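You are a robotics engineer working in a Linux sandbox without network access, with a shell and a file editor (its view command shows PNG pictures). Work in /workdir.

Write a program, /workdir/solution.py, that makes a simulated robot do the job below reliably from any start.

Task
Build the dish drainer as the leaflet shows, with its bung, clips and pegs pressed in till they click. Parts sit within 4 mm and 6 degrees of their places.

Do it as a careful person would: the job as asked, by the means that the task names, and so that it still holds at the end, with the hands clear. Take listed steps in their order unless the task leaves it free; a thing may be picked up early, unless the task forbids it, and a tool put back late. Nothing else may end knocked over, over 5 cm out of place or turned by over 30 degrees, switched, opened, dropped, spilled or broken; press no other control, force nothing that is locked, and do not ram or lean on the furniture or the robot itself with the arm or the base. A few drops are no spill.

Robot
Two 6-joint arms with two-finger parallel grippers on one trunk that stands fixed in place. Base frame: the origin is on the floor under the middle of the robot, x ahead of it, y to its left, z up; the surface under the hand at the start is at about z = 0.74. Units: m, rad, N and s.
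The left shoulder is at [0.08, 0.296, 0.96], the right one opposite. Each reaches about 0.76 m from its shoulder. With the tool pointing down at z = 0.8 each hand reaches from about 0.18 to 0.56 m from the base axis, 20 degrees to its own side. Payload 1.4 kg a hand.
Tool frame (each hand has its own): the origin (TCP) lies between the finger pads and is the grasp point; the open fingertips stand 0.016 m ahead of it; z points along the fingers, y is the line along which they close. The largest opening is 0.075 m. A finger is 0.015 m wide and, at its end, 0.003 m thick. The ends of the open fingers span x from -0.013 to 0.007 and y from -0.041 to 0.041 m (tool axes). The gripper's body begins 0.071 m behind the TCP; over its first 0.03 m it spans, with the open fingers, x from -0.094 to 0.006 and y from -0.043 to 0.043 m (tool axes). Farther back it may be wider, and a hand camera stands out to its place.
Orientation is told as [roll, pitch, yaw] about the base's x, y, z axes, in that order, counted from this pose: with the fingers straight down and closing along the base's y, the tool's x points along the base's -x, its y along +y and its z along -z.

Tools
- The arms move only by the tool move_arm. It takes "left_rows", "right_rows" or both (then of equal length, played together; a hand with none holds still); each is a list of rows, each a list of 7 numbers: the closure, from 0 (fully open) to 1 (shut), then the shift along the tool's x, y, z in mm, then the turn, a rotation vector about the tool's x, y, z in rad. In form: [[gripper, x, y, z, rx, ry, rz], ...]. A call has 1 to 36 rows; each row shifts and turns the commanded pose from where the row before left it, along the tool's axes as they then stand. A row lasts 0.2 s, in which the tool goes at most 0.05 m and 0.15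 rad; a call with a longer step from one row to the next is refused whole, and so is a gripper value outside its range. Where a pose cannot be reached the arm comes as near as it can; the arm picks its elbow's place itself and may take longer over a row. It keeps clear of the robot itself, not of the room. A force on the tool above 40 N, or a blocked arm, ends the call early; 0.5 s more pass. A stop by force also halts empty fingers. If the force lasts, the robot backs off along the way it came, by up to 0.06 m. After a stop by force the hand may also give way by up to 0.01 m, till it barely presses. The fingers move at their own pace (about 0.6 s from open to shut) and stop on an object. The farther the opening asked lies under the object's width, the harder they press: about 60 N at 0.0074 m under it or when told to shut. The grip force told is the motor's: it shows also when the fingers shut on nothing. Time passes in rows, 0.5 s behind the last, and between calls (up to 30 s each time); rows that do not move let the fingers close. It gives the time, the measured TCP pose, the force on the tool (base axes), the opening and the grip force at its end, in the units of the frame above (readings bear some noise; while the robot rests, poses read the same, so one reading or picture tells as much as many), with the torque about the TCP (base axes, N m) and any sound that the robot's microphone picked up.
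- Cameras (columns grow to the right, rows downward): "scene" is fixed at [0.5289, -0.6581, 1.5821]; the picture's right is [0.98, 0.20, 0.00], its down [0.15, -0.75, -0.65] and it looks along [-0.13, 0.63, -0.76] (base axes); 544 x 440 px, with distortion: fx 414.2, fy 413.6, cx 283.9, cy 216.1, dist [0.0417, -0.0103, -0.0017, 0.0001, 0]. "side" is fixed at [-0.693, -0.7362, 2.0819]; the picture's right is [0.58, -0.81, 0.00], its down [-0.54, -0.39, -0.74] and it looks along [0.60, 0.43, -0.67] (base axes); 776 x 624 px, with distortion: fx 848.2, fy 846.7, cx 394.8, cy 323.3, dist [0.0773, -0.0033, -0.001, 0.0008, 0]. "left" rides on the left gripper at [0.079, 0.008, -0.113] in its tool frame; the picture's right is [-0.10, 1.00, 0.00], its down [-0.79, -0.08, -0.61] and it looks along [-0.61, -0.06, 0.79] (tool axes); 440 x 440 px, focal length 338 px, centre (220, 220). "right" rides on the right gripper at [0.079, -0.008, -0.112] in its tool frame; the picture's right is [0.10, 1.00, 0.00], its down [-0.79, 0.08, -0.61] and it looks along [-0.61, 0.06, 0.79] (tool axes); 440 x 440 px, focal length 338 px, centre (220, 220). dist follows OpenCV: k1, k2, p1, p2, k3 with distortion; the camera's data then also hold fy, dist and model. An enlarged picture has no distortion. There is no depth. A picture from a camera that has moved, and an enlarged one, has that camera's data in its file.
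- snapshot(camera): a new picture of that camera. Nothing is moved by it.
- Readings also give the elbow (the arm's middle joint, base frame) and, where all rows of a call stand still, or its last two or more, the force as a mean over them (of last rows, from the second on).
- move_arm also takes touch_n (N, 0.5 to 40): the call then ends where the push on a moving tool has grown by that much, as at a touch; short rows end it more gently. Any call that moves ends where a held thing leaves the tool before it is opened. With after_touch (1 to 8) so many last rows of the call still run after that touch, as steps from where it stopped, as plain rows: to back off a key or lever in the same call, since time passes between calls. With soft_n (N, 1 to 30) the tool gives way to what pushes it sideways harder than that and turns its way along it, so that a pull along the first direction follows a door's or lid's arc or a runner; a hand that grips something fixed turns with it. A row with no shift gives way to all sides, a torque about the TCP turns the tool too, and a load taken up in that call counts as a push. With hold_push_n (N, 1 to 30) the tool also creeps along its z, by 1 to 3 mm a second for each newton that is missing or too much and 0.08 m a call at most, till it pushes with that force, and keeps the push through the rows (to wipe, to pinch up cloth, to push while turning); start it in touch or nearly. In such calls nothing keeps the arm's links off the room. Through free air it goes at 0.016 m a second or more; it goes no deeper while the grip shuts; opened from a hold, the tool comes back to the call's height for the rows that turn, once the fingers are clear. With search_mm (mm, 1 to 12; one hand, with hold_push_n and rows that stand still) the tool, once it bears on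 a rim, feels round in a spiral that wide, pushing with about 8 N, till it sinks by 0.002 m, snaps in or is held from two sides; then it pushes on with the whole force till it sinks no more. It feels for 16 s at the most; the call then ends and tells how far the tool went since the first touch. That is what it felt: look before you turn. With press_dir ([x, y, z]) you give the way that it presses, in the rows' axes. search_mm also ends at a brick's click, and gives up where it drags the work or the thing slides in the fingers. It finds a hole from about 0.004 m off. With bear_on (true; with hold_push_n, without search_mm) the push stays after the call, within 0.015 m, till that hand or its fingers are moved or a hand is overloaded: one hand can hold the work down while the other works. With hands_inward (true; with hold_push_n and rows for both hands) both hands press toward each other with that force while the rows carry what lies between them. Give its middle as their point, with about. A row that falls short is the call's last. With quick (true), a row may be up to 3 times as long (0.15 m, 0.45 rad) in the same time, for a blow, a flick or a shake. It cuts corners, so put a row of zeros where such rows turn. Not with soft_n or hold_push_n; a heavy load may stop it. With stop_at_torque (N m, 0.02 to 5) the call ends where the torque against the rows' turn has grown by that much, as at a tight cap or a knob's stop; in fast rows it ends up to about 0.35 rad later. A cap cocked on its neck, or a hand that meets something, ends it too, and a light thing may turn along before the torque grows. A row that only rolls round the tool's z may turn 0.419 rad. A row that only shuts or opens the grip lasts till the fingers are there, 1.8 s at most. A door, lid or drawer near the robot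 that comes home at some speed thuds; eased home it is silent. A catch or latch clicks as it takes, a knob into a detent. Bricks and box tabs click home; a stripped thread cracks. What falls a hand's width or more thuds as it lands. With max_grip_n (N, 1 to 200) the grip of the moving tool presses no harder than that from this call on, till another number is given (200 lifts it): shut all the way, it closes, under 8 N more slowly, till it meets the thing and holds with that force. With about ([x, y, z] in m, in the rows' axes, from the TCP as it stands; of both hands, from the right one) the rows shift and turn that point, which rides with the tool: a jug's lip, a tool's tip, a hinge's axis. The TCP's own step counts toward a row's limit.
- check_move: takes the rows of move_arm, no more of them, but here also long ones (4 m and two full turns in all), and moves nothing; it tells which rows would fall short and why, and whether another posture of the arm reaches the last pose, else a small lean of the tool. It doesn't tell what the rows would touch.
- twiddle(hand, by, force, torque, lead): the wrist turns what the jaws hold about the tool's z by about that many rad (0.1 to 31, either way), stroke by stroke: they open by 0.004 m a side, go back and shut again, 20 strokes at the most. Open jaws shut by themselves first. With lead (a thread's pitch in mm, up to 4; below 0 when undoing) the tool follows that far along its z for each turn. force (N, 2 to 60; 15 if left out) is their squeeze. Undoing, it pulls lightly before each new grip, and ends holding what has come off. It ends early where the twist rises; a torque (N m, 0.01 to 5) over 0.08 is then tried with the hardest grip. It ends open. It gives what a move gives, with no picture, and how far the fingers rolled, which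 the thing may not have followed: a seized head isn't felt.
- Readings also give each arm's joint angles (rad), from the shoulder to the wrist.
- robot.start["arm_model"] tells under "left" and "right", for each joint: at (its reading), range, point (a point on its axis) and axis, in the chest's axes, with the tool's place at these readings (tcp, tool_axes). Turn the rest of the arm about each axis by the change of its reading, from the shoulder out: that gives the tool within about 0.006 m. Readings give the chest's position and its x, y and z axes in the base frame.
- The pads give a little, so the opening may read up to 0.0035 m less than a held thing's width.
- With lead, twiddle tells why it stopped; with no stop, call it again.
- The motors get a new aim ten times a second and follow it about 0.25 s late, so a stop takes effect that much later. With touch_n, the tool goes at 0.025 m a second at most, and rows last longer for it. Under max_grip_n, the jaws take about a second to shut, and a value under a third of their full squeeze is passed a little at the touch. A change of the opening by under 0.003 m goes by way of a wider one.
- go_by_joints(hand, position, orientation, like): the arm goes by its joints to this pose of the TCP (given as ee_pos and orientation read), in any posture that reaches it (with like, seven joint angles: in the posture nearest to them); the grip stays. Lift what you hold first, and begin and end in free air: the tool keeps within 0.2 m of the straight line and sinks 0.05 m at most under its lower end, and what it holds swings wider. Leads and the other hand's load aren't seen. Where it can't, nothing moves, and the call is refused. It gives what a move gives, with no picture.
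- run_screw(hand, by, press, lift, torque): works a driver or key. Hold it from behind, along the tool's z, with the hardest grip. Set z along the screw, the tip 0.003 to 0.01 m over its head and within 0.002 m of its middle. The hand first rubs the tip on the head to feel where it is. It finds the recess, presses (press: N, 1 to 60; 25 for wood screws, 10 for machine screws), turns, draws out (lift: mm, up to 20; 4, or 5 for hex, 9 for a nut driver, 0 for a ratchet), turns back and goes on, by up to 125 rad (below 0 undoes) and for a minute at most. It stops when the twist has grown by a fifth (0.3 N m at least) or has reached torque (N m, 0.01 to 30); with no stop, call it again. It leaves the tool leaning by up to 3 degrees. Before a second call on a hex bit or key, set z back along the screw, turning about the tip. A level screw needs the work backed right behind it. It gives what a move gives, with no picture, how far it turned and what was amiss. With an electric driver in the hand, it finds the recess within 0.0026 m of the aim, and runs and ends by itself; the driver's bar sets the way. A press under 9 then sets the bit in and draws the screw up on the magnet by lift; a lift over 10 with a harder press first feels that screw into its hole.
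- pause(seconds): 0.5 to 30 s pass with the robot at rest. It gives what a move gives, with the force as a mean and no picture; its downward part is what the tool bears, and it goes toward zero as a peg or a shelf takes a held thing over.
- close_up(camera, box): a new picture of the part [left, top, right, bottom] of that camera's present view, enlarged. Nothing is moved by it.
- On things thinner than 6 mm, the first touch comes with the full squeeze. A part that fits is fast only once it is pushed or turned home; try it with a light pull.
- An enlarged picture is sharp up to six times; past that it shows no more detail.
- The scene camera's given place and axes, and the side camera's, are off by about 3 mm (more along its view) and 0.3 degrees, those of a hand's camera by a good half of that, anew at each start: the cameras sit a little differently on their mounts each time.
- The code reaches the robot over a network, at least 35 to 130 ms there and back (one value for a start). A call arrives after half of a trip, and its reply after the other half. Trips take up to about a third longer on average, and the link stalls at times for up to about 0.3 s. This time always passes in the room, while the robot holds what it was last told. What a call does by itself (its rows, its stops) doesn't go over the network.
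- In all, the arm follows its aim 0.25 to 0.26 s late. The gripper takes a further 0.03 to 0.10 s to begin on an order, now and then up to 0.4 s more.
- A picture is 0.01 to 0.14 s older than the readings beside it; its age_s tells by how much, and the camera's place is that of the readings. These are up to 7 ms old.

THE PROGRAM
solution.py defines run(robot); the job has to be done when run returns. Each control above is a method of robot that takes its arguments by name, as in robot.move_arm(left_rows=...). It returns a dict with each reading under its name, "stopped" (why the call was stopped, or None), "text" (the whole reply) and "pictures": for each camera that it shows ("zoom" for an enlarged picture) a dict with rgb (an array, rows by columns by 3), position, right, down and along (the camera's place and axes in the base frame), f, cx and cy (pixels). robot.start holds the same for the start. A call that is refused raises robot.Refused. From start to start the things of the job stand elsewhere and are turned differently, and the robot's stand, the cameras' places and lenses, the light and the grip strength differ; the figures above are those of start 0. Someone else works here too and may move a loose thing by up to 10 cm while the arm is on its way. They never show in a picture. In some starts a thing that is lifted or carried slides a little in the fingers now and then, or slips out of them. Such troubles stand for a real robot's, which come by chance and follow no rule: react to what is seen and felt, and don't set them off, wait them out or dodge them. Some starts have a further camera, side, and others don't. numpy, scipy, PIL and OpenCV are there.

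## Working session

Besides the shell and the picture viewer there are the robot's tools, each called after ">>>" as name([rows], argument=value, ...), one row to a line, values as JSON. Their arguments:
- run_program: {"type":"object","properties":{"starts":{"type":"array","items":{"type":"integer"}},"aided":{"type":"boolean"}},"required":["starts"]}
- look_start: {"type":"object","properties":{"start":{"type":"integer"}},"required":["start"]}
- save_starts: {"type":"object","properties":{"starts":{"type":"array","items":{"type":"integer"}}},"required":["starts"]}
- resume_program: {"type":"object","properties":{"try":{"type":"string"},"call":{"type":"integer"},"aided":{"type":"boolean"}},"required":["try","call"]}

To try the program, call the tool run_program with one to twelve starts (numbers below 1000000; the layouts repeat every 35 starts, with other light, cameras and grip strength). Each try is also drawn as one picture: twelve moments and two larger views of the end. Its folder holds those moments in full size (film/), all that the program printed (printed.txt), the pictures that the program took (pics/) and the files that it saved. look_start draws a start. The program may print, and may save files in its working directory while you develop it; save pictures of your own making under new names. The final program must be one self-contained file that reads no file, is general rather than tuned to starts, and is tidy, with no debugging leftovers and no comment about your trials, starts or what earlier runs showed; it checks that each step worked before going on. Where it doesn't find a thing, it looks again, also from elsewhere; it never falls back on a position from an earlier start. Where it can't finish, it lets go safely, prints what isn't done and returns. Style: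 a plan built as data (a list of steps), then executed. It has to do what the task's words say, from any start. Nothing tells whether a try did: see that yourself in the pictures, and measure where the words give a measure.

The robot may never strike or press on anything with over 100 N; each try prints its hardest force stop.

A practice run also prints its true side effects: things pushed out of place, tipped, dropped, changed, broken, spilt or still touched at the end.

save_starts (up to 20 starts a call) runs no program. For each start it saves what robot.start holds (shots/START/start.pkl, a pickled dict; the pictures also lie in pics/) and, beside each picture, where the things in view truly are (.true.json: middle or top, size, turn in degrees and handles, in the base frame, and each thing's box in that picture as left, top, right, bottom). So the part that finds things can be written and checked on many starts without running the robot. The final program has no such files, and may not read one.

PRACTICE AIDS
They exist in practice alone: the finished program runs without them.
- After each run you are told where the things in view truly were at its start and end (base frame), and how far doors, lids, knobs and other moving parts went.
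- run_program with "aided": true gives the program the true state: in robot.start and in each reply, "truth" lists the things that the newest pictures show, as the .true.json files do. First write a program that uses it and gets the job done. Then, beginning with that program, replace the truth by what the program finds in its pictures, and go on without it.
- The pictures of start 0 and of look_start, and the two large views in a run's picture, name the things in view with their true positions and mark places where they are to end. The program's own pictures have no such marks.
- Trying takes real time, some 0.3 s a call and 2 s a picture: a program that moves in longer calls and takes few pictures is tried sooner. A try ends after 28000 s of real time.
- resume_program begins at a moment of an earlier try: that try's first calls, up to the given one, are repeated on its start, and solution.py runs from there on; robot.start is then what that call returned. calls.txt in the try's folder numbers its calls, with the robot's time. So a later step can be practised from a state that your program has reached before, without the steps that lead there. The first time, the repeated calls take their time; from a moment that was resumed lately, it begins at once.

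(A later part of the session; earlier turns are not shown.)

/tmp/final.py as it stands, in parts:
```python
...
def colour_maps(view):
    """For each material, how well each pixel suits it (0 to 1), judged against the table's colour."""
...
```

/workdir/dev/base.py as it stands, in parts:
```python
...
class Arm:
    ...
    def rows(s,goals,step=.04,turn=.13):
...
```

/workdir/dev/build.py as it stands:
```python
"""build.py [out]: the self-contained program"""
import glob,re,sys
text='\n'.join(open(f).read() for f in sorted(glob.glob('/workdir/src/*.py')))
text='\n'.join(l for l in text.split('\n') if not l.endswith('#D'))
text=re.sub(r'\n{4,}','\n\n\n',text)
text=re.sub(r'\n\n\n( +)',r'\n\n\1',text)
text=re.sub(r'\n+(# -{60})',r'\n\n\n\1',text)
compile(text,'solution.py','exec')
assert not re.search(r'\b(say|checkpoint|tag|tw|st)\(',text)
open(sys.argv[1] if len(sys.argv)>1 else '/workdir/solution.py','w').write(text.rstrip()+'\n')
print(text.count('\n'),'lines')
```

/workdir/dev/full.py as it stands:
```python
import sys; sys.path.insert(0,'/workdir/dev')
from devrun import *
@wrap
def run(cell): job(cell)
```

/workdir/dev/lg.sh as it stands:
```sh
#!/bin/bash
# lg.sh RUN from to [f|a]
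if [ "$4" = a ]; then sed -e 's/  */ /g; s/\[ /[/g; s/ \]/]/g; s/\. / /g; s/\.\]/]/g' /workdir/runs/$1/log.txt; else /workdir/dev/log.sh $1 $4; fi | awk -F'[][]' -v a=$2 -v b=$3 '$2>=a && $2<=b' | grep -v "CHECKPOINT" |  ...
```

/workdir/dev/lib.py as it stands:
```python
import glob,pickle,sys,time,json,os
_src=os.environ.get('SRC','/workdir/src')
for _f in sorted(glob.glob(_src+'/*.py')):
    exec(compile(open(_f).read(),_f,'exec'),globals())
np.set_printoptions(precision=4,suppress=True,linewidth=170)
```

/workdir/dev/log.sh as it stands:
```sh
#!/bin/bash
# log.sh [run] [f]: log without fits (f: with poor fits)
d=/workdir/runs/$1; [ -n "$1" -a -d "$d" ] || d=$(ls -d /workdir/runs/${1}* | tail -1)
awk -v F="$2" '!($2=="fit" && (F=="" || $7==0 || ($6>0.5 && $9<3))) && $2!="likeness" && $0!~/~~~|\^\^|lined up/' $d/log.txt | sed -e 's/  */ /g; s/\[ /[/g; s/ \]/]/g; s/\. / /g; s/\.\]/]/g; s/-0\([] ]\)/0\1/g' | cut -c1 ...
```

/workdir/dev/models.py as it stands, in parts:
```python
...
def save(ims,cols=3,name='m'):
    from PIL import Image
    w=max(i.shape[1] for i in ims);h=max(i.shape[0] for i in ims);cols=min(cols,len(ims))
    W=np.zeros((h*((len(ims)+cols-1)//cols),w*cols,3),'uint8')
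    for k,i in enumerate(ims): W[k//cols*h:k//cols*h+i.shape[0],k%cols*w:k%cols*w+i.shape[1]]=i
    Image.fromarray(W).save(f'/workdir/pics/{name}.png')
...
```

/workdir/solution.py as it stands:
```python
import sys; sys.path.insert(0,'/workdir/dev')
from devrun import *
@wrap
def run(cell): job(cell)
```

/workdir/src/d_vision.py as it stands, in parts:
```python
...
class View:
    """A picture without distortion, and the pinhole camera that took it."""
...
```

```bash
cd /workdir && python dev/build.py && head -40 solution.py && for r in runs/029_* runs/031_* runs/032_* runs/033_* runs/034_*; do rm -rf $r/v $r/pics; done; df -h . | tail -1
```

```text
2584 lines
import itertools
import re
from contextlib import suppress
from dataclasses import dataclass, field, replace
from functools import cached_property

import cv2
import numpy as np
from scipy.spatial import ConvexHull
from scipy.spatial.transform import Rotation

MM = 1e-3
DEG = np.pi / 180
X, Y, Z = np.eye(3)
HANDS = ("left", "right")
FINGERS_DOWN = np.diag([-1.0, 1.0, -1.0])


# ---------------------------------------------------------------- poses

def unit(v):
    return v / np.maximum(np.linalg.norm(v, axis=-1, keepdims=True), 1e-12)


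def rot(vector):
    return Rotation.from_rotvec(vector).as_matrix()


def rotvec(matrix):
    return Rotation.from_matrix(matrix).as_rotvec()


def pose(place=(0, 0, 0), turn=np.eye(3)):
    """A 4 x 4 pose, or a stack of them."""
    place, turn = np.asarray(place, float), np.asarray(turn, float)
    out = np.zeros(np.broadcast_shapes(place.shape[:-1], turn.shape[:-2]) + (4, 4))
    out[..., :3, :3], out[..., :3, 3], out[..., 3, 3] = turn, place, 1
    return out


/dev/vda        252G   41G   41G  51% /
```

>>> run_program(starts=[59])

```text
start 59: the program ran to its end; ended at 1148 s after 750 calls; force stops 0; side effects: none; picture: runs/036_start59/film.png
truly, at the start (base frame, m): rack side middle [0.579, -0.41, 0.808], turned -115.0 degrees; rack side middle [0.551, -0.469, 0.808], turned -115.0 degrees; rack rod middle [0.308, 0.29, 0.761], turned -93.0 degrees; rack rod middle [0.348, 0.288, 0.761], turned -93.0 degrees; rack rod middle [0.388, 0.286, 0.761], turned -93.0 degrees; rack rod middle [0.669, 0.348, 0.746], turned 106.0 degrees; rack rod middle [0.468, 0.282, 0.761], turned -93.0 degrees; rack rod middle [0.508, 0.281, 0.761], turned -93.0 degrees; rack rod middle [0.548, 0.279, 0.761], turned -93.0 degrees; cutlery pot middle [0.413, -0.319, 0.79], turned 39.0 degrees; pot divider middle [0.381, -0.456, 0.798], turned -115.0 degrees; drain bung middle [0.276, -0.087, 0.752], turned -21.0 degrees; long clip middle [0.289, 0.032, 0.749], turned 20.0 degrees; handle clip middle [0.359, 0.033, 0.765], turned 18.0 degrees; long clip middle [0.343, -0.207, 0.749], turned -126.0 degrees; handle clip middle [0.335, -0.103, 0.765], turned -144.0 degrees
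truly, at the end (base frame, m): rack side middle [0.51, -0.17, 0.805], turned -90.0 degrees; rack side middle [0.51, 0.04, 0.805], turned -90.0 degrees; rack rod middle [0.459, -0.065, 0.787], turned 90.0 degrees; rack rod middle [0.511, -0.065, 0.787], turned 90.0 degrees; rack rod middle [0.485, -0.065, 0.787], turned 90.0 degrees; rack rod middle [0.54, -0.065, 0.857], turned -90.0 degrees; rack rod middle [0.433, -0.065, 0.787], turned 90.0 degrees; rack rod middle [0.588, -0.065, 0.857], turned 90.0 degrees; rack rod middle [0.563, -0.065, 0.857], turned 90.0 degrees; cutlery pot middle [0.51, 0.08, 0.787], turned 90.0 degrees; pot divider middle [0.51, 0.08, 0.799], turned -91.0 degrees; drain bung middle [0.465, -0.065, 0.758], turned 167.0 degrees; long clip middle [0.472, -0.17, 0.795], turned -90.0 degrees; handle clip middle [0.564, 0.04, 0.881], turned 91.0 degrees; long clip middle [0.472, 0.04, 0.795], turned -90.0 degrees; handle clip middle [0.564, -0.17, 0.881], turned -90.0 degrees
The dish drainer is built.
```

```bash
cd /workdir && cp solution.py dev/solution_v036.py && cp dev/full.py solution.py && ls runs/035_start14/pics | head -50; dev/lg.sh 035_start14 50 95 a | grep -v "rod\|side[01]\|peg" | cut -c1-140 | head -90
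```

```text
000_left.json
000_left.png
000_right.json
000_right.png
000_scene.json
000_scene.png
000_side.json
000_side.png
004_zoom.json
004_zoom.png
005_zoom.json
005_zoom.png
006_zoom.json
006_zoom.png
007_zoom.json
007_zoom.png
009_zoom.json
009_zoom.png
010_zoom.json
010_zoom.png
011_zoom.json
011_zoom.png
012_zoom.json
012_zoom.png
014_zoom.json
014_zoom.png
015_zoom.json
015_zoom.png
016_zoom.json
016_zoom.png
017_zoom.json
017_zoom.png
020_left.json
020_left.png
021_left.json
021_left.png
025_zoom.json
025_zoom.png
027_left.json
027_left.png
030_zoom.json
030_zoom.png
031_zoom.json
031_zoom.png
035_left.json
035_left.png
039_right.json
039_right.png
040_right.json
040_right.png
[50] fit 44 scene bung0 0.59 221 sur 0.1 e0.63 [-0.1 0.8 0] [0 0 0]
[50] likeness 0.83
[52] fit 45 scene pot0 0.65 499 sur 0.7 e0.77 [-3.4 0.4 -0.4] [0.1 0 2]
[52] likeness 0.73
[53] fit 46 scene handle_clip0 0.73 461 sur 1.8 e0.69 [-8 1 -1.8] [-0 0.1 -5.9]
[53] likeness 0.59
[59] likeness 0.44
[82] fit 52 left long_clip0 0.73 493 sur 0.7 e0.39 [3.1 0.2 -1.3] [-0.2 -0.1 0.6]
[82] likeness 0.82
[84] missing ['handle_clip1', 'long_clip1']
[84] ===== bung0 right cost 1.0 [0 0 22] lean 0 
[88] fit 53 right bung0 0.72 446 sur 0.4 e0.76 [-0.8 -0.1 -0.5] [-0.1 -0 -0.1]
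[91] fit 54 right bung0 0.73 441 sur 1.2 e0.70 [-0.8 1.1 -0.1] [0 -0 -0]
[91] at grip [-0.5 -0.1 -1.1] [0.3 -0.2 0.2] short 0.0
[92] closed gap 10.8 53.8 [-0.5 0.3 -1.3] [0.1 -0.2 0.1]
[94] fit 55 right bung0 0.75 339 sur 0.4 e0.72 [0.4 -0 -0.1] [-0 -0.5 -0]
[94] in hand [0.7 0 1.2] [-0 0.6 -0] gap 10.8
```

View /workdir/runs/035_start14/film.png

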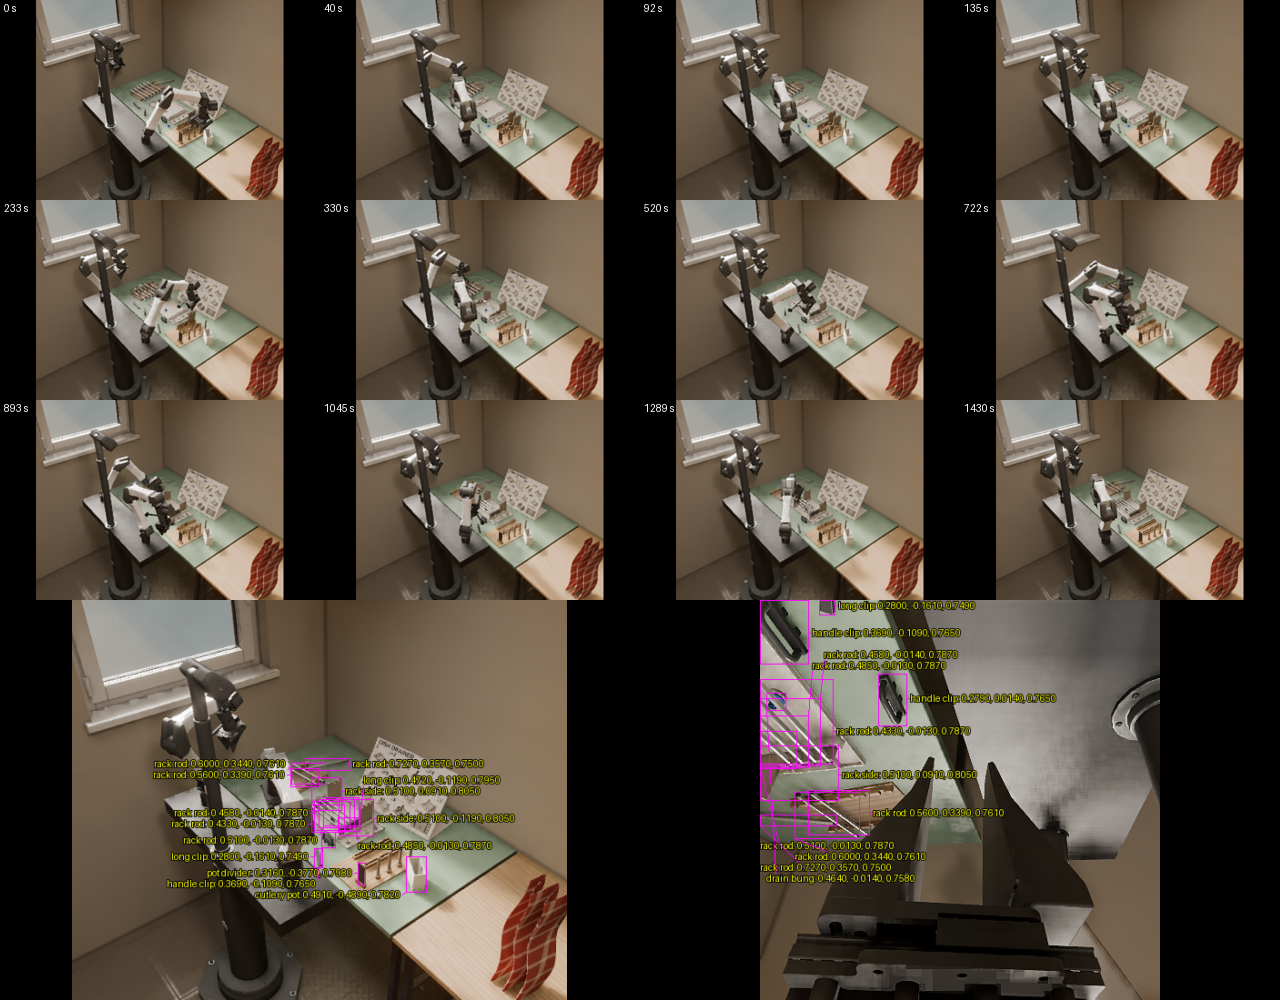

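```bash
cd /workdir && ls runs/035_start14/pics | tr '\n' ' ' | sed 's/[0-9]*_[a-z]*.json //g' | cut -c1-900; echo; grep -a "clip" runs/035_start14/log.txt | head -40 | cut -c1-150; python - <<'E'
from PIL import Image
import numpy as np
a=Image.open('/workdir/runs/035_start14/pics/000_scene.png'); print(a.size)
E
```

```text
000_left.png 000_right.png 000_scene.png 000_side.png 004_zoom.png 005_zoom.png 006_zoom.png 007_zoom.png 009_zoom.png 010_zoom.png 011_zoom.png 012_zoom.png 014_zoom.png 015_zoom.png 016_zoom.png 017_zoom.png 020_left.png 021_left.png 025_zoom.png 027_left.png 030_zoom.png 031_zoom.png 035_left.png 039_right.png 040_right.png 044_right.png 046_zoom.png 049_zoom.png 050_zoom.png 053_zoom.png 056_zoom.png 057_zoom.png 058_zoom.png 059_zoom.png 061_zoom.png 062_zoom.png 063_zoom.png 065_zoom.png 066_zoom.png 067_zoom.png 068_zoom.png 070_zoom.png 071_zoom.png 072_zoom.png 073_zoom.png 074_zoom.png 076_zoom.png 077_zoom.png 079_zoom.png 080_zoom.png 082_zoom.png 084_zoom.png 085_zoom.png 086_zoom.png 089_right.png 091_right.png 094_right.png 096_right.png 1001_zoom.png 1002_right.png 1003_zoom.png 1005_zoom.png 1006_zoom.png 1008_zoom.png 1009_zoom.png 100_left.png 1011_zoom.png 1012_zoom.p

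[53]   fit 46 scene handle_clip0 0.73 461 sur 1.8 e0.69 [-8.   1.  -1.8] [-0.   0.1 -5.9]
[82]   fit 52 left long_clip0 0.73 493 sur 0.7 e0.39 [ 3.1  0.2 -1.3] [-0.2 -0.1  0.6]
[84] missing ['handle_clip1', 'long_clip1']
[302] ===== long_clip0 right cost 1.5 [ 0.  0. 17.] lean 30 
[306]   fit 329 right long_clip0 0.95 500 sur 0.7 e0.29 [-0.8 -1.8 -0.8] [0.  0.3 0. ]
[309]   fit 330 right long_clip0 0.87 500 sur 0.9 e0.38 [ 0.8  1.2 -0.2] [0.2 0.1 0.2]
[311]   fit 331 right long_clip0 0.91 500 sur 1.1 e0.22 [-0.3 -0.9 -0.5] [-0.  -0.  -0.2]
[314]   fit 332 right long_clip0 0.80 443 sur 0.6 e0.06 [ 0.5 -0.   0.1] [ 0.  -0.   0.1]
[316]   fit 335 right long_clip0 0.79 318 sur 0.5 e0.45 [-0.   0.  -0.1] [ 0.  0. -0.]
[317]   fit 338 scene long_clip0 0.78 293 sur 0.9 e0.83 [0.2 0.  0.1] [-0.1  0.   0. ]
[319]   fit 341 right long_clip0 0.71 329 sur 0.5 e0.51 [ 0.1 -0.   0. ] [ 0.  0. -0.]
[320]   fit 344 scene long_clip0 0.76 343 sur 0.9 e0.83 [-0.2  0.   0.3] [-0.1  0.1  0. ]
[326]   fit 347 right long_clip0 0.64 320 sur 0.5 e0.36 [ 0.  -0.  -0.1] [ 0.   0.1 -0. ]
[328]   fit 350 right long_clip0 0.66 323 sur 0.4 e0.34 [ 0.1 -0.  -0. ] [ 0.  -0.1 -0. ]
[333]   fit 353 right long_clip0 0.74 343 sur 1.4 e0.52 [ 0.4 -0.4  0.2] [ 0.  -0.3  0.1]
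[334]   fit 356 scene long_clip0 0.60 354 sur 3.4 e0.71 [-0.4  0.2  0.9] [-0.1  0.2 -0.1]
[334] TROUBLE no long clip is within reach
[359]   fit 365 right long_clip1 0.50 481 sur 0.6 e0.40 [-1.  -1.5  0.8] [-0.2  0.  -1.6]
[359] missing ['handle_clip1']
[359] ===== long_clip1 left cost 1.2 [ 0.  0. 17.] lean 10 
[363]   fit 366 left long_clip1 0.35 500 sur 2.0 e0.00 [ 1.2  4.3 -0.9] [ 1.2 -0.1  1.6]
[363]   fit 367 left long_clip1 0.42 500 sur 2.1 e0.01 [-6.6  4.2  5.5] [ 2.1 10.6  2.1]
[363] TROUBLE the long clip is not where it was
[375]   fit 376 scene long_clip1 0.67 257 sur 1.5 e0.34 [-8.8  1.7 -1.4] [ 0.2 -0.1 -0.3]
[375] missing ['handle_clip1']
[375] ===== long_clip1 left cost 1.5 [ 0.  0. 17.] lean 10 
[379]   fit 377 left long_clip1 0.56 500 sur 1.4 e0.00 [-4.1  2.1 -1.5] [-0.5  0.6  0.6]
[382]   fit 378 left long_clip1 0.54 500 sur 1.9 e0.01 [-1.4  0.5  4.4] [0.7 2.1 0. ]
[385]   fit 379 left long_clip1 0.45 500 sur 0.7 e0.00 [ 0.1  0.1 -0.3] [ 0.  -0.2 -0.1]
[385]   fit 380 left long_clip1 0.64 444 sur 2.7 e0.35 [10.8  0.2  1.9] [ 0.  -0.9 -0.1]
[386]   fit 381 scene long_clip1 0.00 0 sur 0.0 e0.00 [0. 0. 0.] [0. 0. 0.]
[387]   fit 382 side long_clip1 0.52 231 sur 2.1 e0.40 [3.5 0.7 1.9] [ 0.4 -7.   0.9]
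[387] TROUBLE no way to seat the long clip as it is held
[390]   fit 383 left long_clip1 0.68 345 sur 0.7 e0.42 [ 0.5 -0.1 -0.6] [-0.  -0.5 -0. ]
[392]   fit 384 left long_clip1 0.67 352 sur 0.5 e0.42 [ 0.3 -0.1 -0.3] [-0.  -0.2 -0. ]
[396]   fit 385 left long_clip1 0.66 332 sur 0.4 e0.40 [ 0.2 -0.1 -0.2] [-0.  -0.2 -0. ]
[399]   fit 386 left long_clip1 0.69 500 sur 0.6 e0.00 [-0.9 -1.4  0.2] [-0.4 -0.8 -0.2]
[406] missing ['handle_clip1']
[406] ===== long_clip1 left cost 1.2 [ 0.  0. 17.] lean 11 
[410]   fit 395 left long_clip1 0.61 500 sur 1.5 e0.01 [0.5 0.5 0.1] [ 0.1 -0.9  0.1]
(544, 440)
```

```bash
cd /workdir && cat > dev/mp.py <<'E'
"""mp.py RUN cols size names...: montage of saved pictures"""
import sys,glob
from PIL import Image,ImageDraw
import numpy as np
d='/workdir/runs/'+sys.argv[1]+'/pics/'; cols=int(sys.argv[2]); S=int(sys.argv[3]); fs=[glob.glob(d+n+'*.png')[0] for n in sys.argv[4:]]
M=Image.new('RGB',(cols*S,S*((len(fs)+cols-1)//cols)))
for i,f in enumerate(fs):
    a=Image.open(f).convert('RGB'); a=Image.fromarray((255*(np.array(a)/255)**.75).astype('uint8')); k=S/max(a.size); a=a.resize((int(a.width*k),int(a.height*k))); ImageDraw.Draw(a).text((3,3),f.split('/')[-1],fill=(255,255,0)); M.paste(a,(i%cols*S,i//cols*S))
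M.save('/workdir/pics/m.png')
E
sed -n 45,86p runs/035_start14/calls.txt | cut -c1-110; python dev/mp.py 035_start14 4 340 049 056 057 058 062 063 066 067 071 073 077 082
```

```text
45 78.8 s close_up
46 79.2 s close_up
47 79.6 s close_up
48 80.7 s close_up
49 81.9 s close_up
50 82.9 s close_up
51 86.2 s close_up
52 86.7 s close_up
53 87.1 s close_up
54 91.1 s close_up
55 91.6 s close_up
56 92.2 s close_up
57 92.8 s close_up
58 93.3 s close_up
59 96.5 s close_up
60 96.8 s close_up
61 97.0 s close_up
62 97.5 s close_up
63 101.7 s move_arm
64 101.8 s close_up
65 102.0 s close_up
66 102.3 s close_up
67 105.8 s move_arm
68 105.9 s close_up
69 106.1 s close_up
70 106.4 s close_up
71 109.5 s move_arm
72 109.6 s snapshot
73 112.6 s move_arm
74 112.7 s snapshot
75 116.5 s move_arm
76 116.6 s snapshot
77 119.3 s move_arm
78 119.4 s snapshot
79 124.4 s move_arm
80 127.0 s move_arm
81 127.1 s snapshot
82 127.4 s close_up
83 130.2 s move_arm
84 130.3 s snapshot
85 134.9 s move_arm
86 136.1 s move_arm
```

View /workdir/pics/m.png

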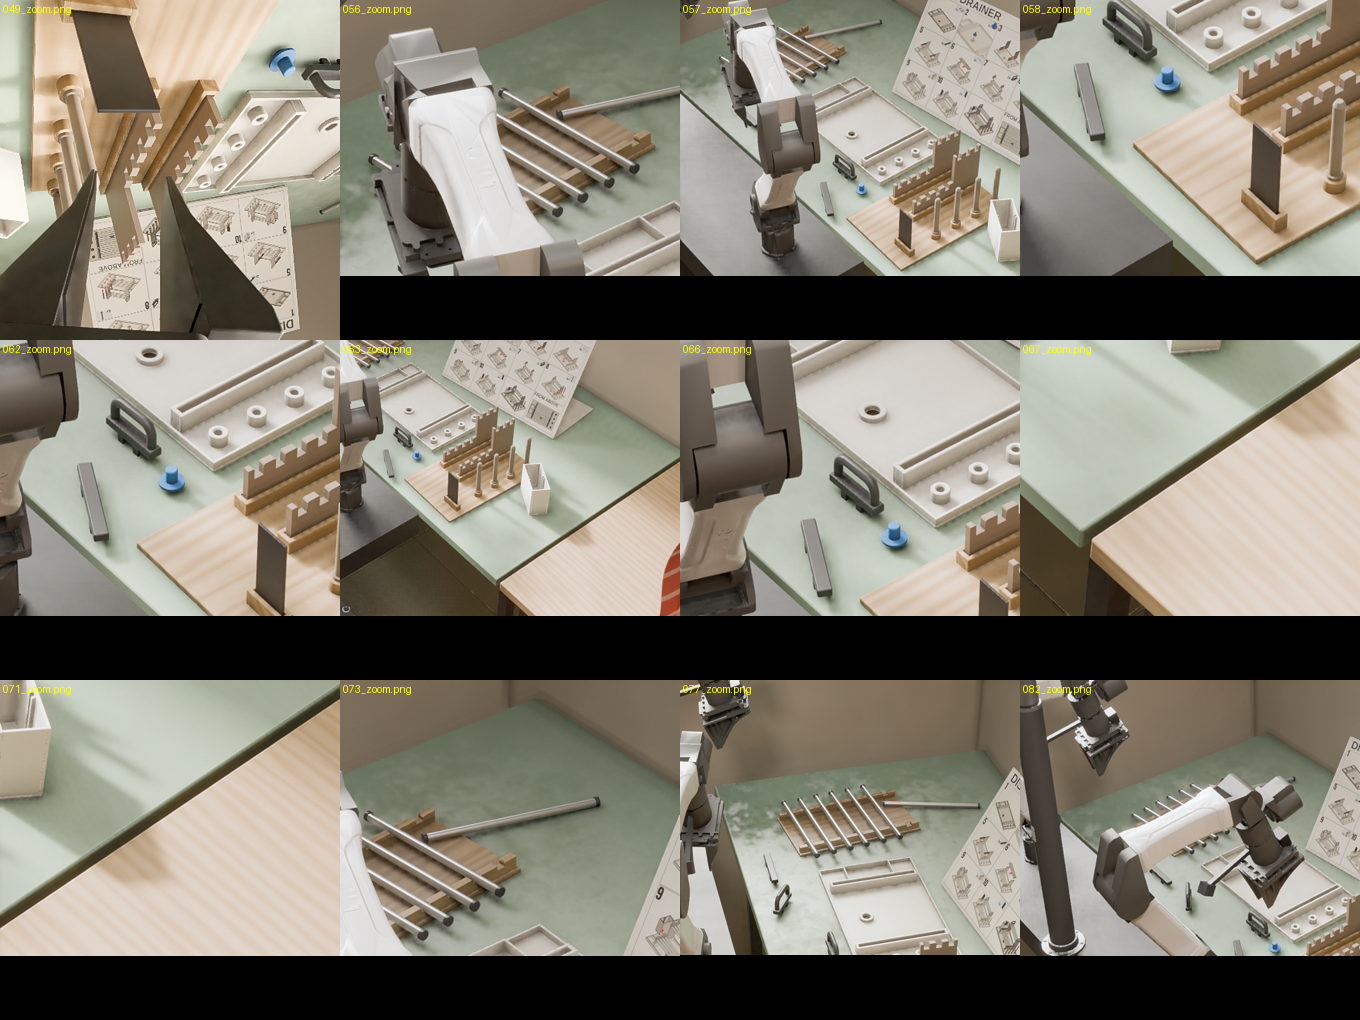

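```bash
cd /workdir && cat src/d_vision.py | sed -n 1,60p; cat > dev/t_cm.py <<'E'
"""t_cm.py RUN map names: colour maps of saved pictures"""
from lib import *
from PIL import Image
d='/workdir/runs/'+sys.argv[1]+'/pics/'; rows=[]
for n in sys.argv[3:]:
    f=glob.glob(d+n+'*.png')[0]; im=np.array(Image.open(f).convert('RGB')).astype(np.float32); v=View(im,500,np.array([0,0]),np.eye(4)); m=colour_maps(v)
    row=[im.astype('uint8')]+[np.repeat((m[k]*255).astype('uint8')[...,None],3,2) for k in sys.argv[2].split(',')]
    rows.append(np.hstack([cv2.resize(r,(420,340)) for r in row]))
Image.fromarray(np.vstack(rows)).save('/workdir/pics/m.png')
E
cd dev && python t_cm.py 035_start14 table,black 058 063 077
```

```text
# ---------------------------------------------------------------- seeing known shapes in a picture

class View:
    """A picture without distortion, and the pinhole camera that took it."""

    def __init__(self, image, f, centre, place):
        self.image, self.f, self.centre, self.place = image, f, np.array(centre, float), place
        self.size = np.array(image.shape[1::-1])

    @classmethod
    def of(cls, picture):
        image, f, centre = picture["rgb"].astype(np.float32), picture["f"], (picture["cx"], picture["cy"])
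        if "dist" in picture:
            lens = np.array([[f, 0, centre[0] - 0.5], [0, picture.get("fy", f), centre[1] - 0.5], [0, 0, 1]])
            plain = lens.copy()
            plain[1, 1] = f
            image = cv2.undistort(image, lens, np.array(picture["dist"], float), None, plain)
        axes = rot(rotvec(np.c_[picture["right"], picture["down"], picture["along"]]))
        return cls(image, f, centre, pose(picture["position"], axes))

    def shrunk(self, times):
        if times == 1:
            return self
        width, height = self.size // times
        image = cv2.resize(self.image[:height * times, :width * times], (width, height), interpolation=cv2.INTER_AREA)
        return View(image, self.f / times, self.centre / times, self.place)

    def project(self, points):
        """Pixels of points given in the camera's axes."""
        return points[..., :2] / np.maximum(points[..., 2:], 1e-3) * self.f + self.centre

    def rays(self, pixels):
        return np.c_[(pixels - self.centre) / self.f, np.ones(len(pixels))]

    def holds(self, pixels, margin=0):
        return ((pixels > margin) & (pixels < self.size - margin)).all(-1)

    def cast(self, scene, pixels):
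        """What pixels would show of a scene of (shape, pose in the camera's axes): index, depth and normal, colour."""
        rays = self.rays(pixels)
        index, depth = np.full(len(rays), -1), np.full(len(rays), 9.0)
        normal, colour = np.zeros((len(rays), 3)), np.full((len(rays), 3), 80.0)

        def covered(corners, among):
            if corners[:, 2].min() < 0.005:
                return among[:len(among) * (corners[:, 2].max() > 0)]
            spots, mine = self.project(corners), pixels[among]
            return among[((mine >= spots.min(0) - 0.01) & (mine <= spots.max(0) + 0.01)).all(1)]

        for number, (shape, place) in enumerate(scene):
            near = covered(apply(place, shape.frame), np.arange(len(rays)))
            for solid in shape.solids if len(near) else ():
                mine = covered(apply(place, solid.corners), near)
                if not len(mine):
                    continue
                normals = solid.planes[:, :3] @ place[:3, :3].T
                slope = rays[mine] @ normals.T
                meet = (normals @ place[:3, 3] - solid.planes[:, 3]) / np.where(slope == 0, 1e-12, slope)
                entries = np.where(slope < 0, meet, -np.inf)
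```

View /workdir/pics/m.png

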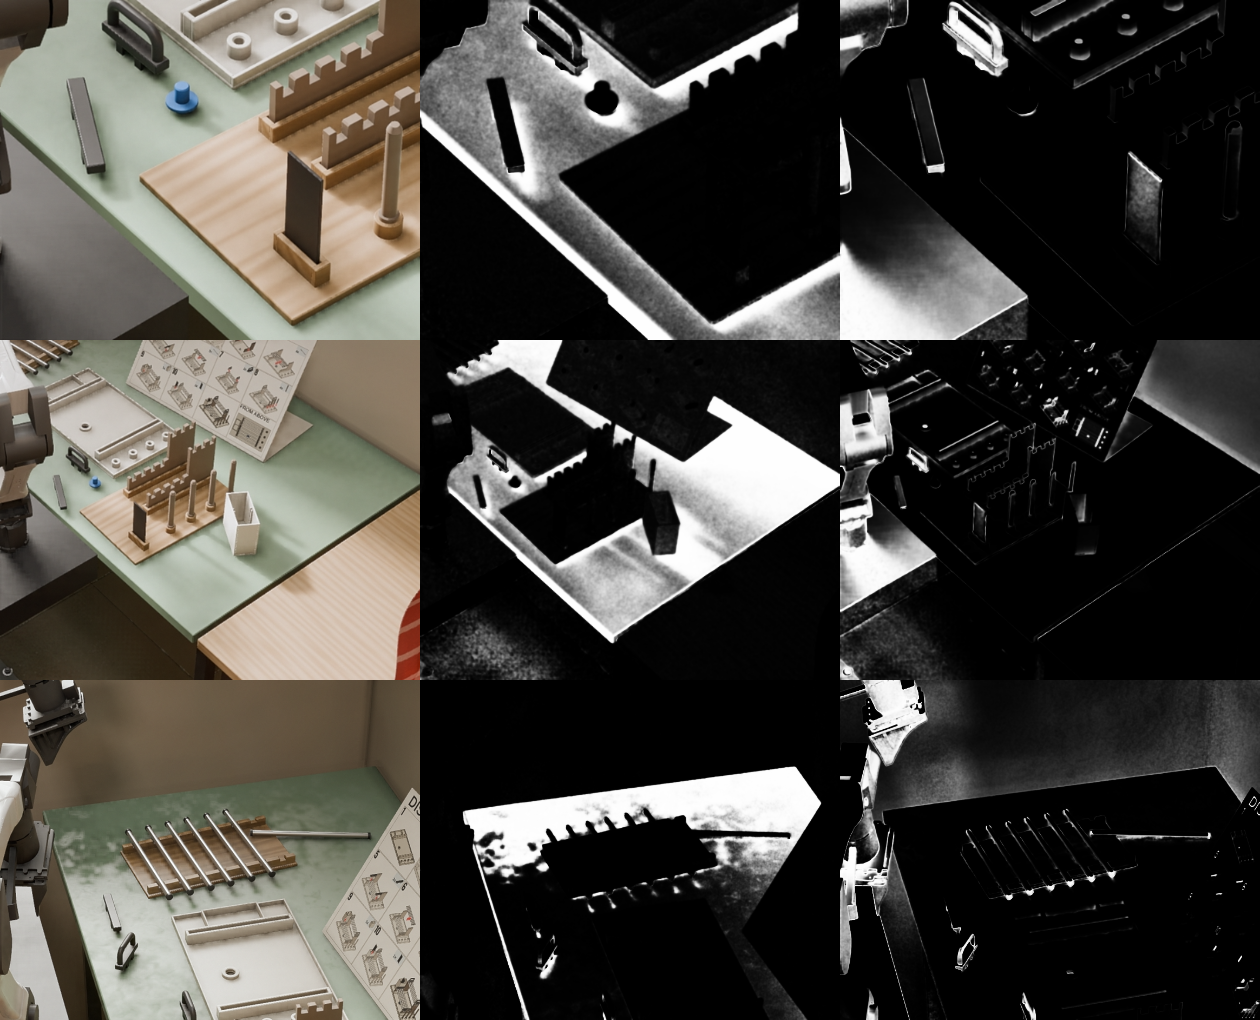

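```bash
cd /workdir && for d in runs/0{26,29,31,34,35}_*; do awk -v d=${d##*/} '/=====/{cur=$0; sub(/cost [0-9.]* /,"",cur)} /thud|left the|slipp|no longer|empty/{print d, substr($0,1,110), "|", substr(cur,1,70)}' $d/log.txt; done | sed 's/  */ /g' | cut -c1-220; echo; for d in runs/0{26,29,31,34,35}_*; do awk -v d=${d##*/} '/=====/{cur=$3} /in hand/{s=$0; gsub(/[][]/," ",s); split(s,a," "); if (a[4]*a[4]+a[6]*a[6]>36) print d,a[1],cur,a[4],a[6],a[8]}' $d/log.txt; done | awk '!s[$1$3]++' | tr '\n' ';'
```

```text
031_start12 [455] >> ['stopped in row 9 (left hand): the held thing left the tool; the commanded pose is now the measur | [440] ===== rod6 left [ 0. -40. 1.] lean 30 
034_start12 [453] >> ['stopped in row 2 (left hand): the held thing left the tool; the commanded pose is now the measur | [439] ===== rod5 left [ 0. 40. 1.] lean 6 
035_start22 [650] >> ['stopped in row 1 (right hand): the held thing left the tool; the commanded pose is now the measu | [633] ===== peg3 right [ 0. 0. 80.] lean 40 
035_start26 [451] >> ['stopped in row 16 (left hand): the held thing left the tool; the commanded pose is now the measu | [365] ===== rod3 left [ 0. -20. 1.] lean 0 
035_start27 [430] >> ['heard: thud', 'stopped in row 29 (left hand): the held thing left the tool; the commanded pose i | [418] ===== rod6 left [0. 0. 5.] lean 48 relay
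035_start31 [304] >> ['stopped in row 11 (left hand): the held thing left the tool; the commanded pose is now the measu | [293] ===== rod1 left [0. 0. 1.] lean 0 

029_start17 496 rod6 1.3 -6.5 0.5;031_start13 166 side0 -4.5 -4. 2.7;031_start13 880 divider0 7. -7.2 -6.4;031_start20 238 side1 -7.6 -0.9 -0.1;031_start20 430 rod0 7.7 15.9 -0.3;031_start20 662 rod1 7.5 5.9 -3.3;031_start20 941 rod2 12.7 6.3 0.3;031_start20 1047 rod3 11.3 6.8 1.7;031_start7 790 divider0 4.4 12.7 -46.3;031_start9 93 side0 8.2 8.7 -6.5;034_start14 221 side0 6.9 7.2 -0.2;034_start14 840 long_clip0 6.6 -0.5 3.7;034_start14 2096 peg1 -3.3 14.3 0.8;034_start14 2279 peg3 -0.8 13.5 0.3;034_start22 855 divider0 -43.4 -12.1 16.1;035_start14 387 long_clip1 11.8 1.4 0.6;035_start25 144 side0 7.5 5.4 6.3;035_start26 153 side1 -9.3 -23. 5.5;035_start27 312 long_clip1 6.6 3.1 -0.8;035_start3 886 divider0 8.6 2.4 -0.;035_start30 204 rod5 -3.1 11.9 -0.9;035_start32 654 pot0 -3.7 -10.3 3.8;
```

```bash
cd /workdir && sed -n 60,250p src/d_vision.py
```

```text
                entries = np.where(slope < 0, meet, -np.inf)
                enter, leave = entries.max(1), np.where(slope >= 0, meet, np.inf).min(1)
                hit = (enter < leave) & (enter > 0) & (enter < depth[mine])
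                mine = mine[hit]
                index[mine], depth[mine], colour[mine] = number, enter[hit], solid.colour
                normal[mine] = normals[entries[hit].argmax(1)]
        return index, depth, normal, colour

    def sample(self, pixels):
        spots = (pixels - 0.5).astype(np.float32)
        return cv2.remap(self.image, spots[..., 0], spots[..., 1], cv2.INTER_LINEAR, borderMode=cv2.BORDER_REPLICATE)


class Outline:
    """Points along the visible edges of a scene's first shape, and the contrast to be expected across each."""

    def __init__(self, view, scene, most=500):
        shape, place = scene[0]
        corners = apply(place, shape.corners)
        a, b = corners[shape.ends[:, 0]], corners[shape.ends[:, 1]]
        facing = (shape.faces @ place[:3, :3].T * a[:, None]).sum(2) < 0
        drawn = np.flatnonzero(((facing[:, 0] != facing[:, 1]) | (facing.all(1) & shape.sharp))
                               & (np.minimum(a[:, 2], b[:, 2]) > 0.02))
        lengths = np.linalg.norm(view.project(a[drawn]) - view.project(b[drawn]), axis=1)
        marks = np.r_[0, np.cumsum(lengths)]
        along = np.interp(np.arange(0.5, marks[-1], max(1.5, marks[-1] / 30000)), marks, np.arange(len(marks)))
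        edge, share = drawn[along.astype(int)], (along % 1)[:, None]
        points = a[edge] + share * (b - a)[edge]
        keep = np.flatnonzero(view.holds(view.project(points), 3))
        keep = keep[::max(1, len(keep) // (2 * most))]
        edge, share, points = edge[keep], share[keep], points[keep]
        pixels = view.project(points)
        across = unit(view.project(points + 1e-4 * unit(b - a)[edge]) - pixels)[:, ::-1] * [1, -1]

        probes = pixels + np.array([0, -1.2, 1.2, -4, 4])[:, None, None] * across
        index, depth, normal, colour = (v.reshape(5, len(pixels), *v.shape[1:])
                                        for v in view.cast(scene, probes.reshape(-1, 2)))
        nearer = points[:, 2] - depth
        hidden = (nearer[0] > 0.6 * MM) | ((index[1:] != 0) & (nearer[1:] > 4 * MM)).any(0)
        off_plane = ((view.rays(probes[1]) * depth[1, :, None] - view.rays(probes[2]) * depth[2, :, None])
                     * normal[1]).sum(1)
        alike = (colour[1] == colour[2]).all(1)
        smooth = alike & ((normal[1] * normal[2]).sum(1) > 0.8) & (abs(off_plane) < 1.5 * MM)
        shade = 0.62 + 0.38 * np.clip(normal @ view.place[2, :3], -0.3, 1)
        shade *= np.where(nearer < -3 * MM, 0.88, 1)
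        lit = colour * shade[..., None]
        contrast = np.linalg.norm(lit[2] - lit[1], axis=1) / (np.linalg.norm(lit[2] + lit[1], axis=1) / 2 + 40)
        shiny = (colour[1:3] == COLOURS["steel"]).all(2).any(0) & (colour[1:3].min((0, 2)) > 50)
        tint = unit(lit[2]) - unit(lit[1])
        tinted = shiny & (np.linalg.norm(tint, axis=1) > 0.08)
        contrast[shiny] = np.maximum(contrast[shiny], 0.3)
        keep = np.flatnonzero(~hidden & ~smooth & (contrast > 0.03))
        keep = keep[np.linspace(0, len(keep) - 1, min(len(keep), most)).astype(int)]

        self.view, self.count = view, len(keep)
        self.edge, self.share, self.points = edge[keep], share[keep], points[keep]
        self.pixels, self.across = pixels[keep], across[keep]
        self.change = np.where(tinted[:, None], 2 * unit(tint), unit(lit[2] - lit[1]))[keep]
        self.doubt = np.where(shiny, 0.3, np.where(alike | (contrast < 0.2), 0.5, 0.12))[keep]
        self.weight = np.clip(contrast[keep] / 0.4, 0.25, 1) * np.where(alike[keep], 0.6, 1)
        self.own = apply(inverse(place), self.points)
        z = self.points[:, 2:]
        self.pull = np.c_[self.across, -(self.across * self.points[:, :2] / z).sum(1)] * view.f / z @ place[:3, :3]
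        self.jacobian = np.c_[self.pull, np.cross(self.own, self.pull)]
        length = np.argmax(shape.high - shape.low)
        beyond = self.own[:, length] > shape.middle[length]
        self.end_weights = self.weight * abs(unit(self.pull)[:, length]) * np.array([beyond, ~beyond])
        outward = (index[1] == 0) * 1.0 - (index[2] == 0)
        self.swell = (outward * np.where(shiny, 0.5 * MM, 0.2 * MM))[keep] * view.f / z[:, 0]

    def search(self, reach):
        """Look across each point for edges: their strength (0 to 1) and exact offset, for each pixel of offset."""
        offsets = np.arange(-reach - 2, reach + 3)
        line = self.pixels[:, None] + offsets[:, None] * self.across[:, None]
        beside = self.across[:, None, ::-1] * [1, -1]
        profile = sum(self.view.sample(line + k * beside) for k in (-1.5, 0, 1.5)) / 3
        slope = (profile[:, 2:] - profile[:, :-2]) / 2
        doubt = self.doubt[:, None]
        steep = np.maximum((slope * self.change[:, None]).sum(2), 0) * (1 - doubt)
        steep += np.linalg.norm(slope, axis=2) * doubt
        before, here, after = steep[:, :-2], steep[:, 1:-1], steep[:, 2:]
        peak = (here > before) & (here >= after) & self.view.holds(line[:, 2:-2], 2)
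        sharp = np.maximum(here - 1.0, 0) / (np.linalg.norm(profile[:, 2:-2], axis=2) + 50)
        self.strength = np.where(peak, sharp ** 2 / (sharp ** 2 + 0.025 ** 2) * (0.7 + 0.3 * np.tanh(sharp * 6)), 0)
        self.offset = offsets[2:-2] + np.where(peak, (after - before) / np.maximum(4 * here - 2 * (before + after), 1e-6), 0)
        self.reach = reach

    def support(self, blur):
        """For each point and pixel of offset, how well an edge nearby would agree."""
        steps = np.arange(-self.reach, self.reach + 1)
        out = np.zeros_like(self.strength)
        for k in range(-int(2.5 * blur), int(2.5 * blur) + 1):
            gap = np.roll(self.offset, k, 1) - steps
            out = np.maximum(out, np.roll(self.strength, k, 1) * np.exp(-0.5 * (gap / blur) ** 2))
        ends = self.end_weights.sum(0)
        weight = self.weight + ends * np.clip(0.25 * self.weight.sum() / (ends.sum() + 1e-6) - 1, 0, 4)
        return np.pad(out * weight[:, None] / weight.sum(), ((0, 0), (1, 1)))

    def match(self, moved, blur):
        """Each point's best edge near where it has moved: its offset, and its weight from 0 to 1."""
        agree = self.strength * np.exp(-0.5 * ((self.offset - moved[:, None]) / blur) ** 2)
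        best = np.arange(self.count), agree.argmax(1)
        return self.offset[best], agree[best]


class Fit:
    """Where a scene's first shape is in a picture, starting from its expected pose and that pose's covariance.

    `score` tells how much of its outline lies on edges, and `ends` the same for the worse of its two ends.
    """

    REACH = 12

    def __init__(self, view, scene, covariance):
        self.shape, self.expected = scene[0]
        self.place, self.others = self.expected, scene[1:]
        self.prior = np.linalg.inv(covariance + spread(0.05, 0.03))
        self.random = np.random.default_rng(0)
        self.score, self.ends, self.count, self.surprise = 0.0, 0.0, 0, 0.0
        edges = self._outline(view)
        if edges is None:
            return
        blur = np.sqrt(np.percentile((edges.jacobian @ covariance * edges.jacobian).sum(1), 80))
        extent = np.ptp(edges.pixels, axis=0).max()
        times = 1
        while 2.5 * blur > self.REACH * times and extent > 50 * times and times < 8:
            times *= 2
        reach = int(np.clip(3 * blur / times, 6, 2 * self.REACH))
        open_range = covariance + spread(0.05, 0.03)
        while times >= 1:
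            small = view.shrunk(times)
            for coarse in (True, True, False)[0 if reach > 8 else 1:]:
                edges = self._outline(small, 250 if coarse else 500)
                if edges is None:
                    break
                edges.search(reach if coarse else 4)
                self._settle(edges, self._explore(edges, open_range) if coarse else np.zeros(6))
            else:
                loose = edges.jacobian.T @ edges.jacobian / edges.count / 1.5 ** 2
                open_range, reach = np.linalg.inv(self.prior + loose), 8
            times //= 2
        if edges is None:
            self.score, self.count = 0.0, 0
        off = difference(self.expected, self.place)
        self.surprise = np.sqrt(off @ self.prior @ off)

    def _outline(self, view, most=120):
        edges = Outline(view, [(self.shape, self.place)] + self.others, most)
        return edges if edges.count >= 15 else None

    def _explore(self, edges, covariance):
        """Cross-entropy search for the twist that puts most edge points on edges."""
        off = difference(self.expected, self.place)
        mean, best = np.zeros(6), np.zeros(6)
        covariance = covariance * 1.5
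        rows = np.arange(edges.count) * (2 * edges.reach + 3) + edges.reach + 1
        for blur, draws in ((2.5, 1500), (2.0, 700), (1.5, 400), (1.2, 400), (1.0, 300)):
            twists = mean + self.random.standard_normal((draws, 6)) @ np.linalg.cholesky(covariance).T
            twists[0], twists[1] = best, 0
            moved = np.clip(np.rint(twists @ edges.jacobian.T), -edges.reach - 1, edges.reach + 1).astype(int)
            score = edges.support(blur).ravel()[rows + moved].sum(1)
            score -= 0.004 * ((twists + off) @ self.prior * (twists + off)).sum(1)
            elite = twists[np.argsort(-score)[:25]]
            best, mean = elite[0], elite[:8].mean(0)
            covariance = np.cov(elite.T) + 0.08 * covariance
        return best

    def _settle(self, edges, twist):
        """Weighted least squares. Neighbouring points err together, and the whole silhouette may seem to swell or shrink."""
        off = difference(self.expected, self.place)
        model_error = 0.3 * MM * edges.view.f / np.median(edges.points[:, 2])
        worth = min(40 / edges.weight.sum(), 0.3) / (0.5 ** 2 + model_error ** 2)
        swell = 0.0
        for blur in (2.0, 1.5, 1.2, 1.0, 1.0, 1.0):
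            offset, agree = edges.match(edges.jacobian @ twist + swell * edges.swell, blur)
            weights = agree * edges.weight * worth
            absorbed = weights * edges.swell / (weights @ edges.swell ** 2 + 1)
            weighted = (edges.jacobian.T - np.outer(absorbed @ edges.jacobian, edges.swell)) * weights
            self.information = weighted @ edges.jacobian
            twist = np.linalg.solve(self.information + self.prior, weighted @ offset - self.prior @ off)
            swell = np.clip(absorbed @ (offset - edges.jacobian @ twist), -1.5, 1.5)
        self.gradient = weighted @ (offset - edges.jacobian @ twist)
        self.place = nudged(self.place, twist)
        self.score, self.count = agree @ edges.weight / edges.weight.sum(), edges.count
        amounts = edges.end_weights.sum(1)
        shown = amounts > max(0.15 * amounts.max(), 1)
        self.ends = min((edges.end_weights @ agree)[shown] / amounts[shown]) * (0.2 + 0.4 * shown.sum()) if shown.any() else 0.3
```

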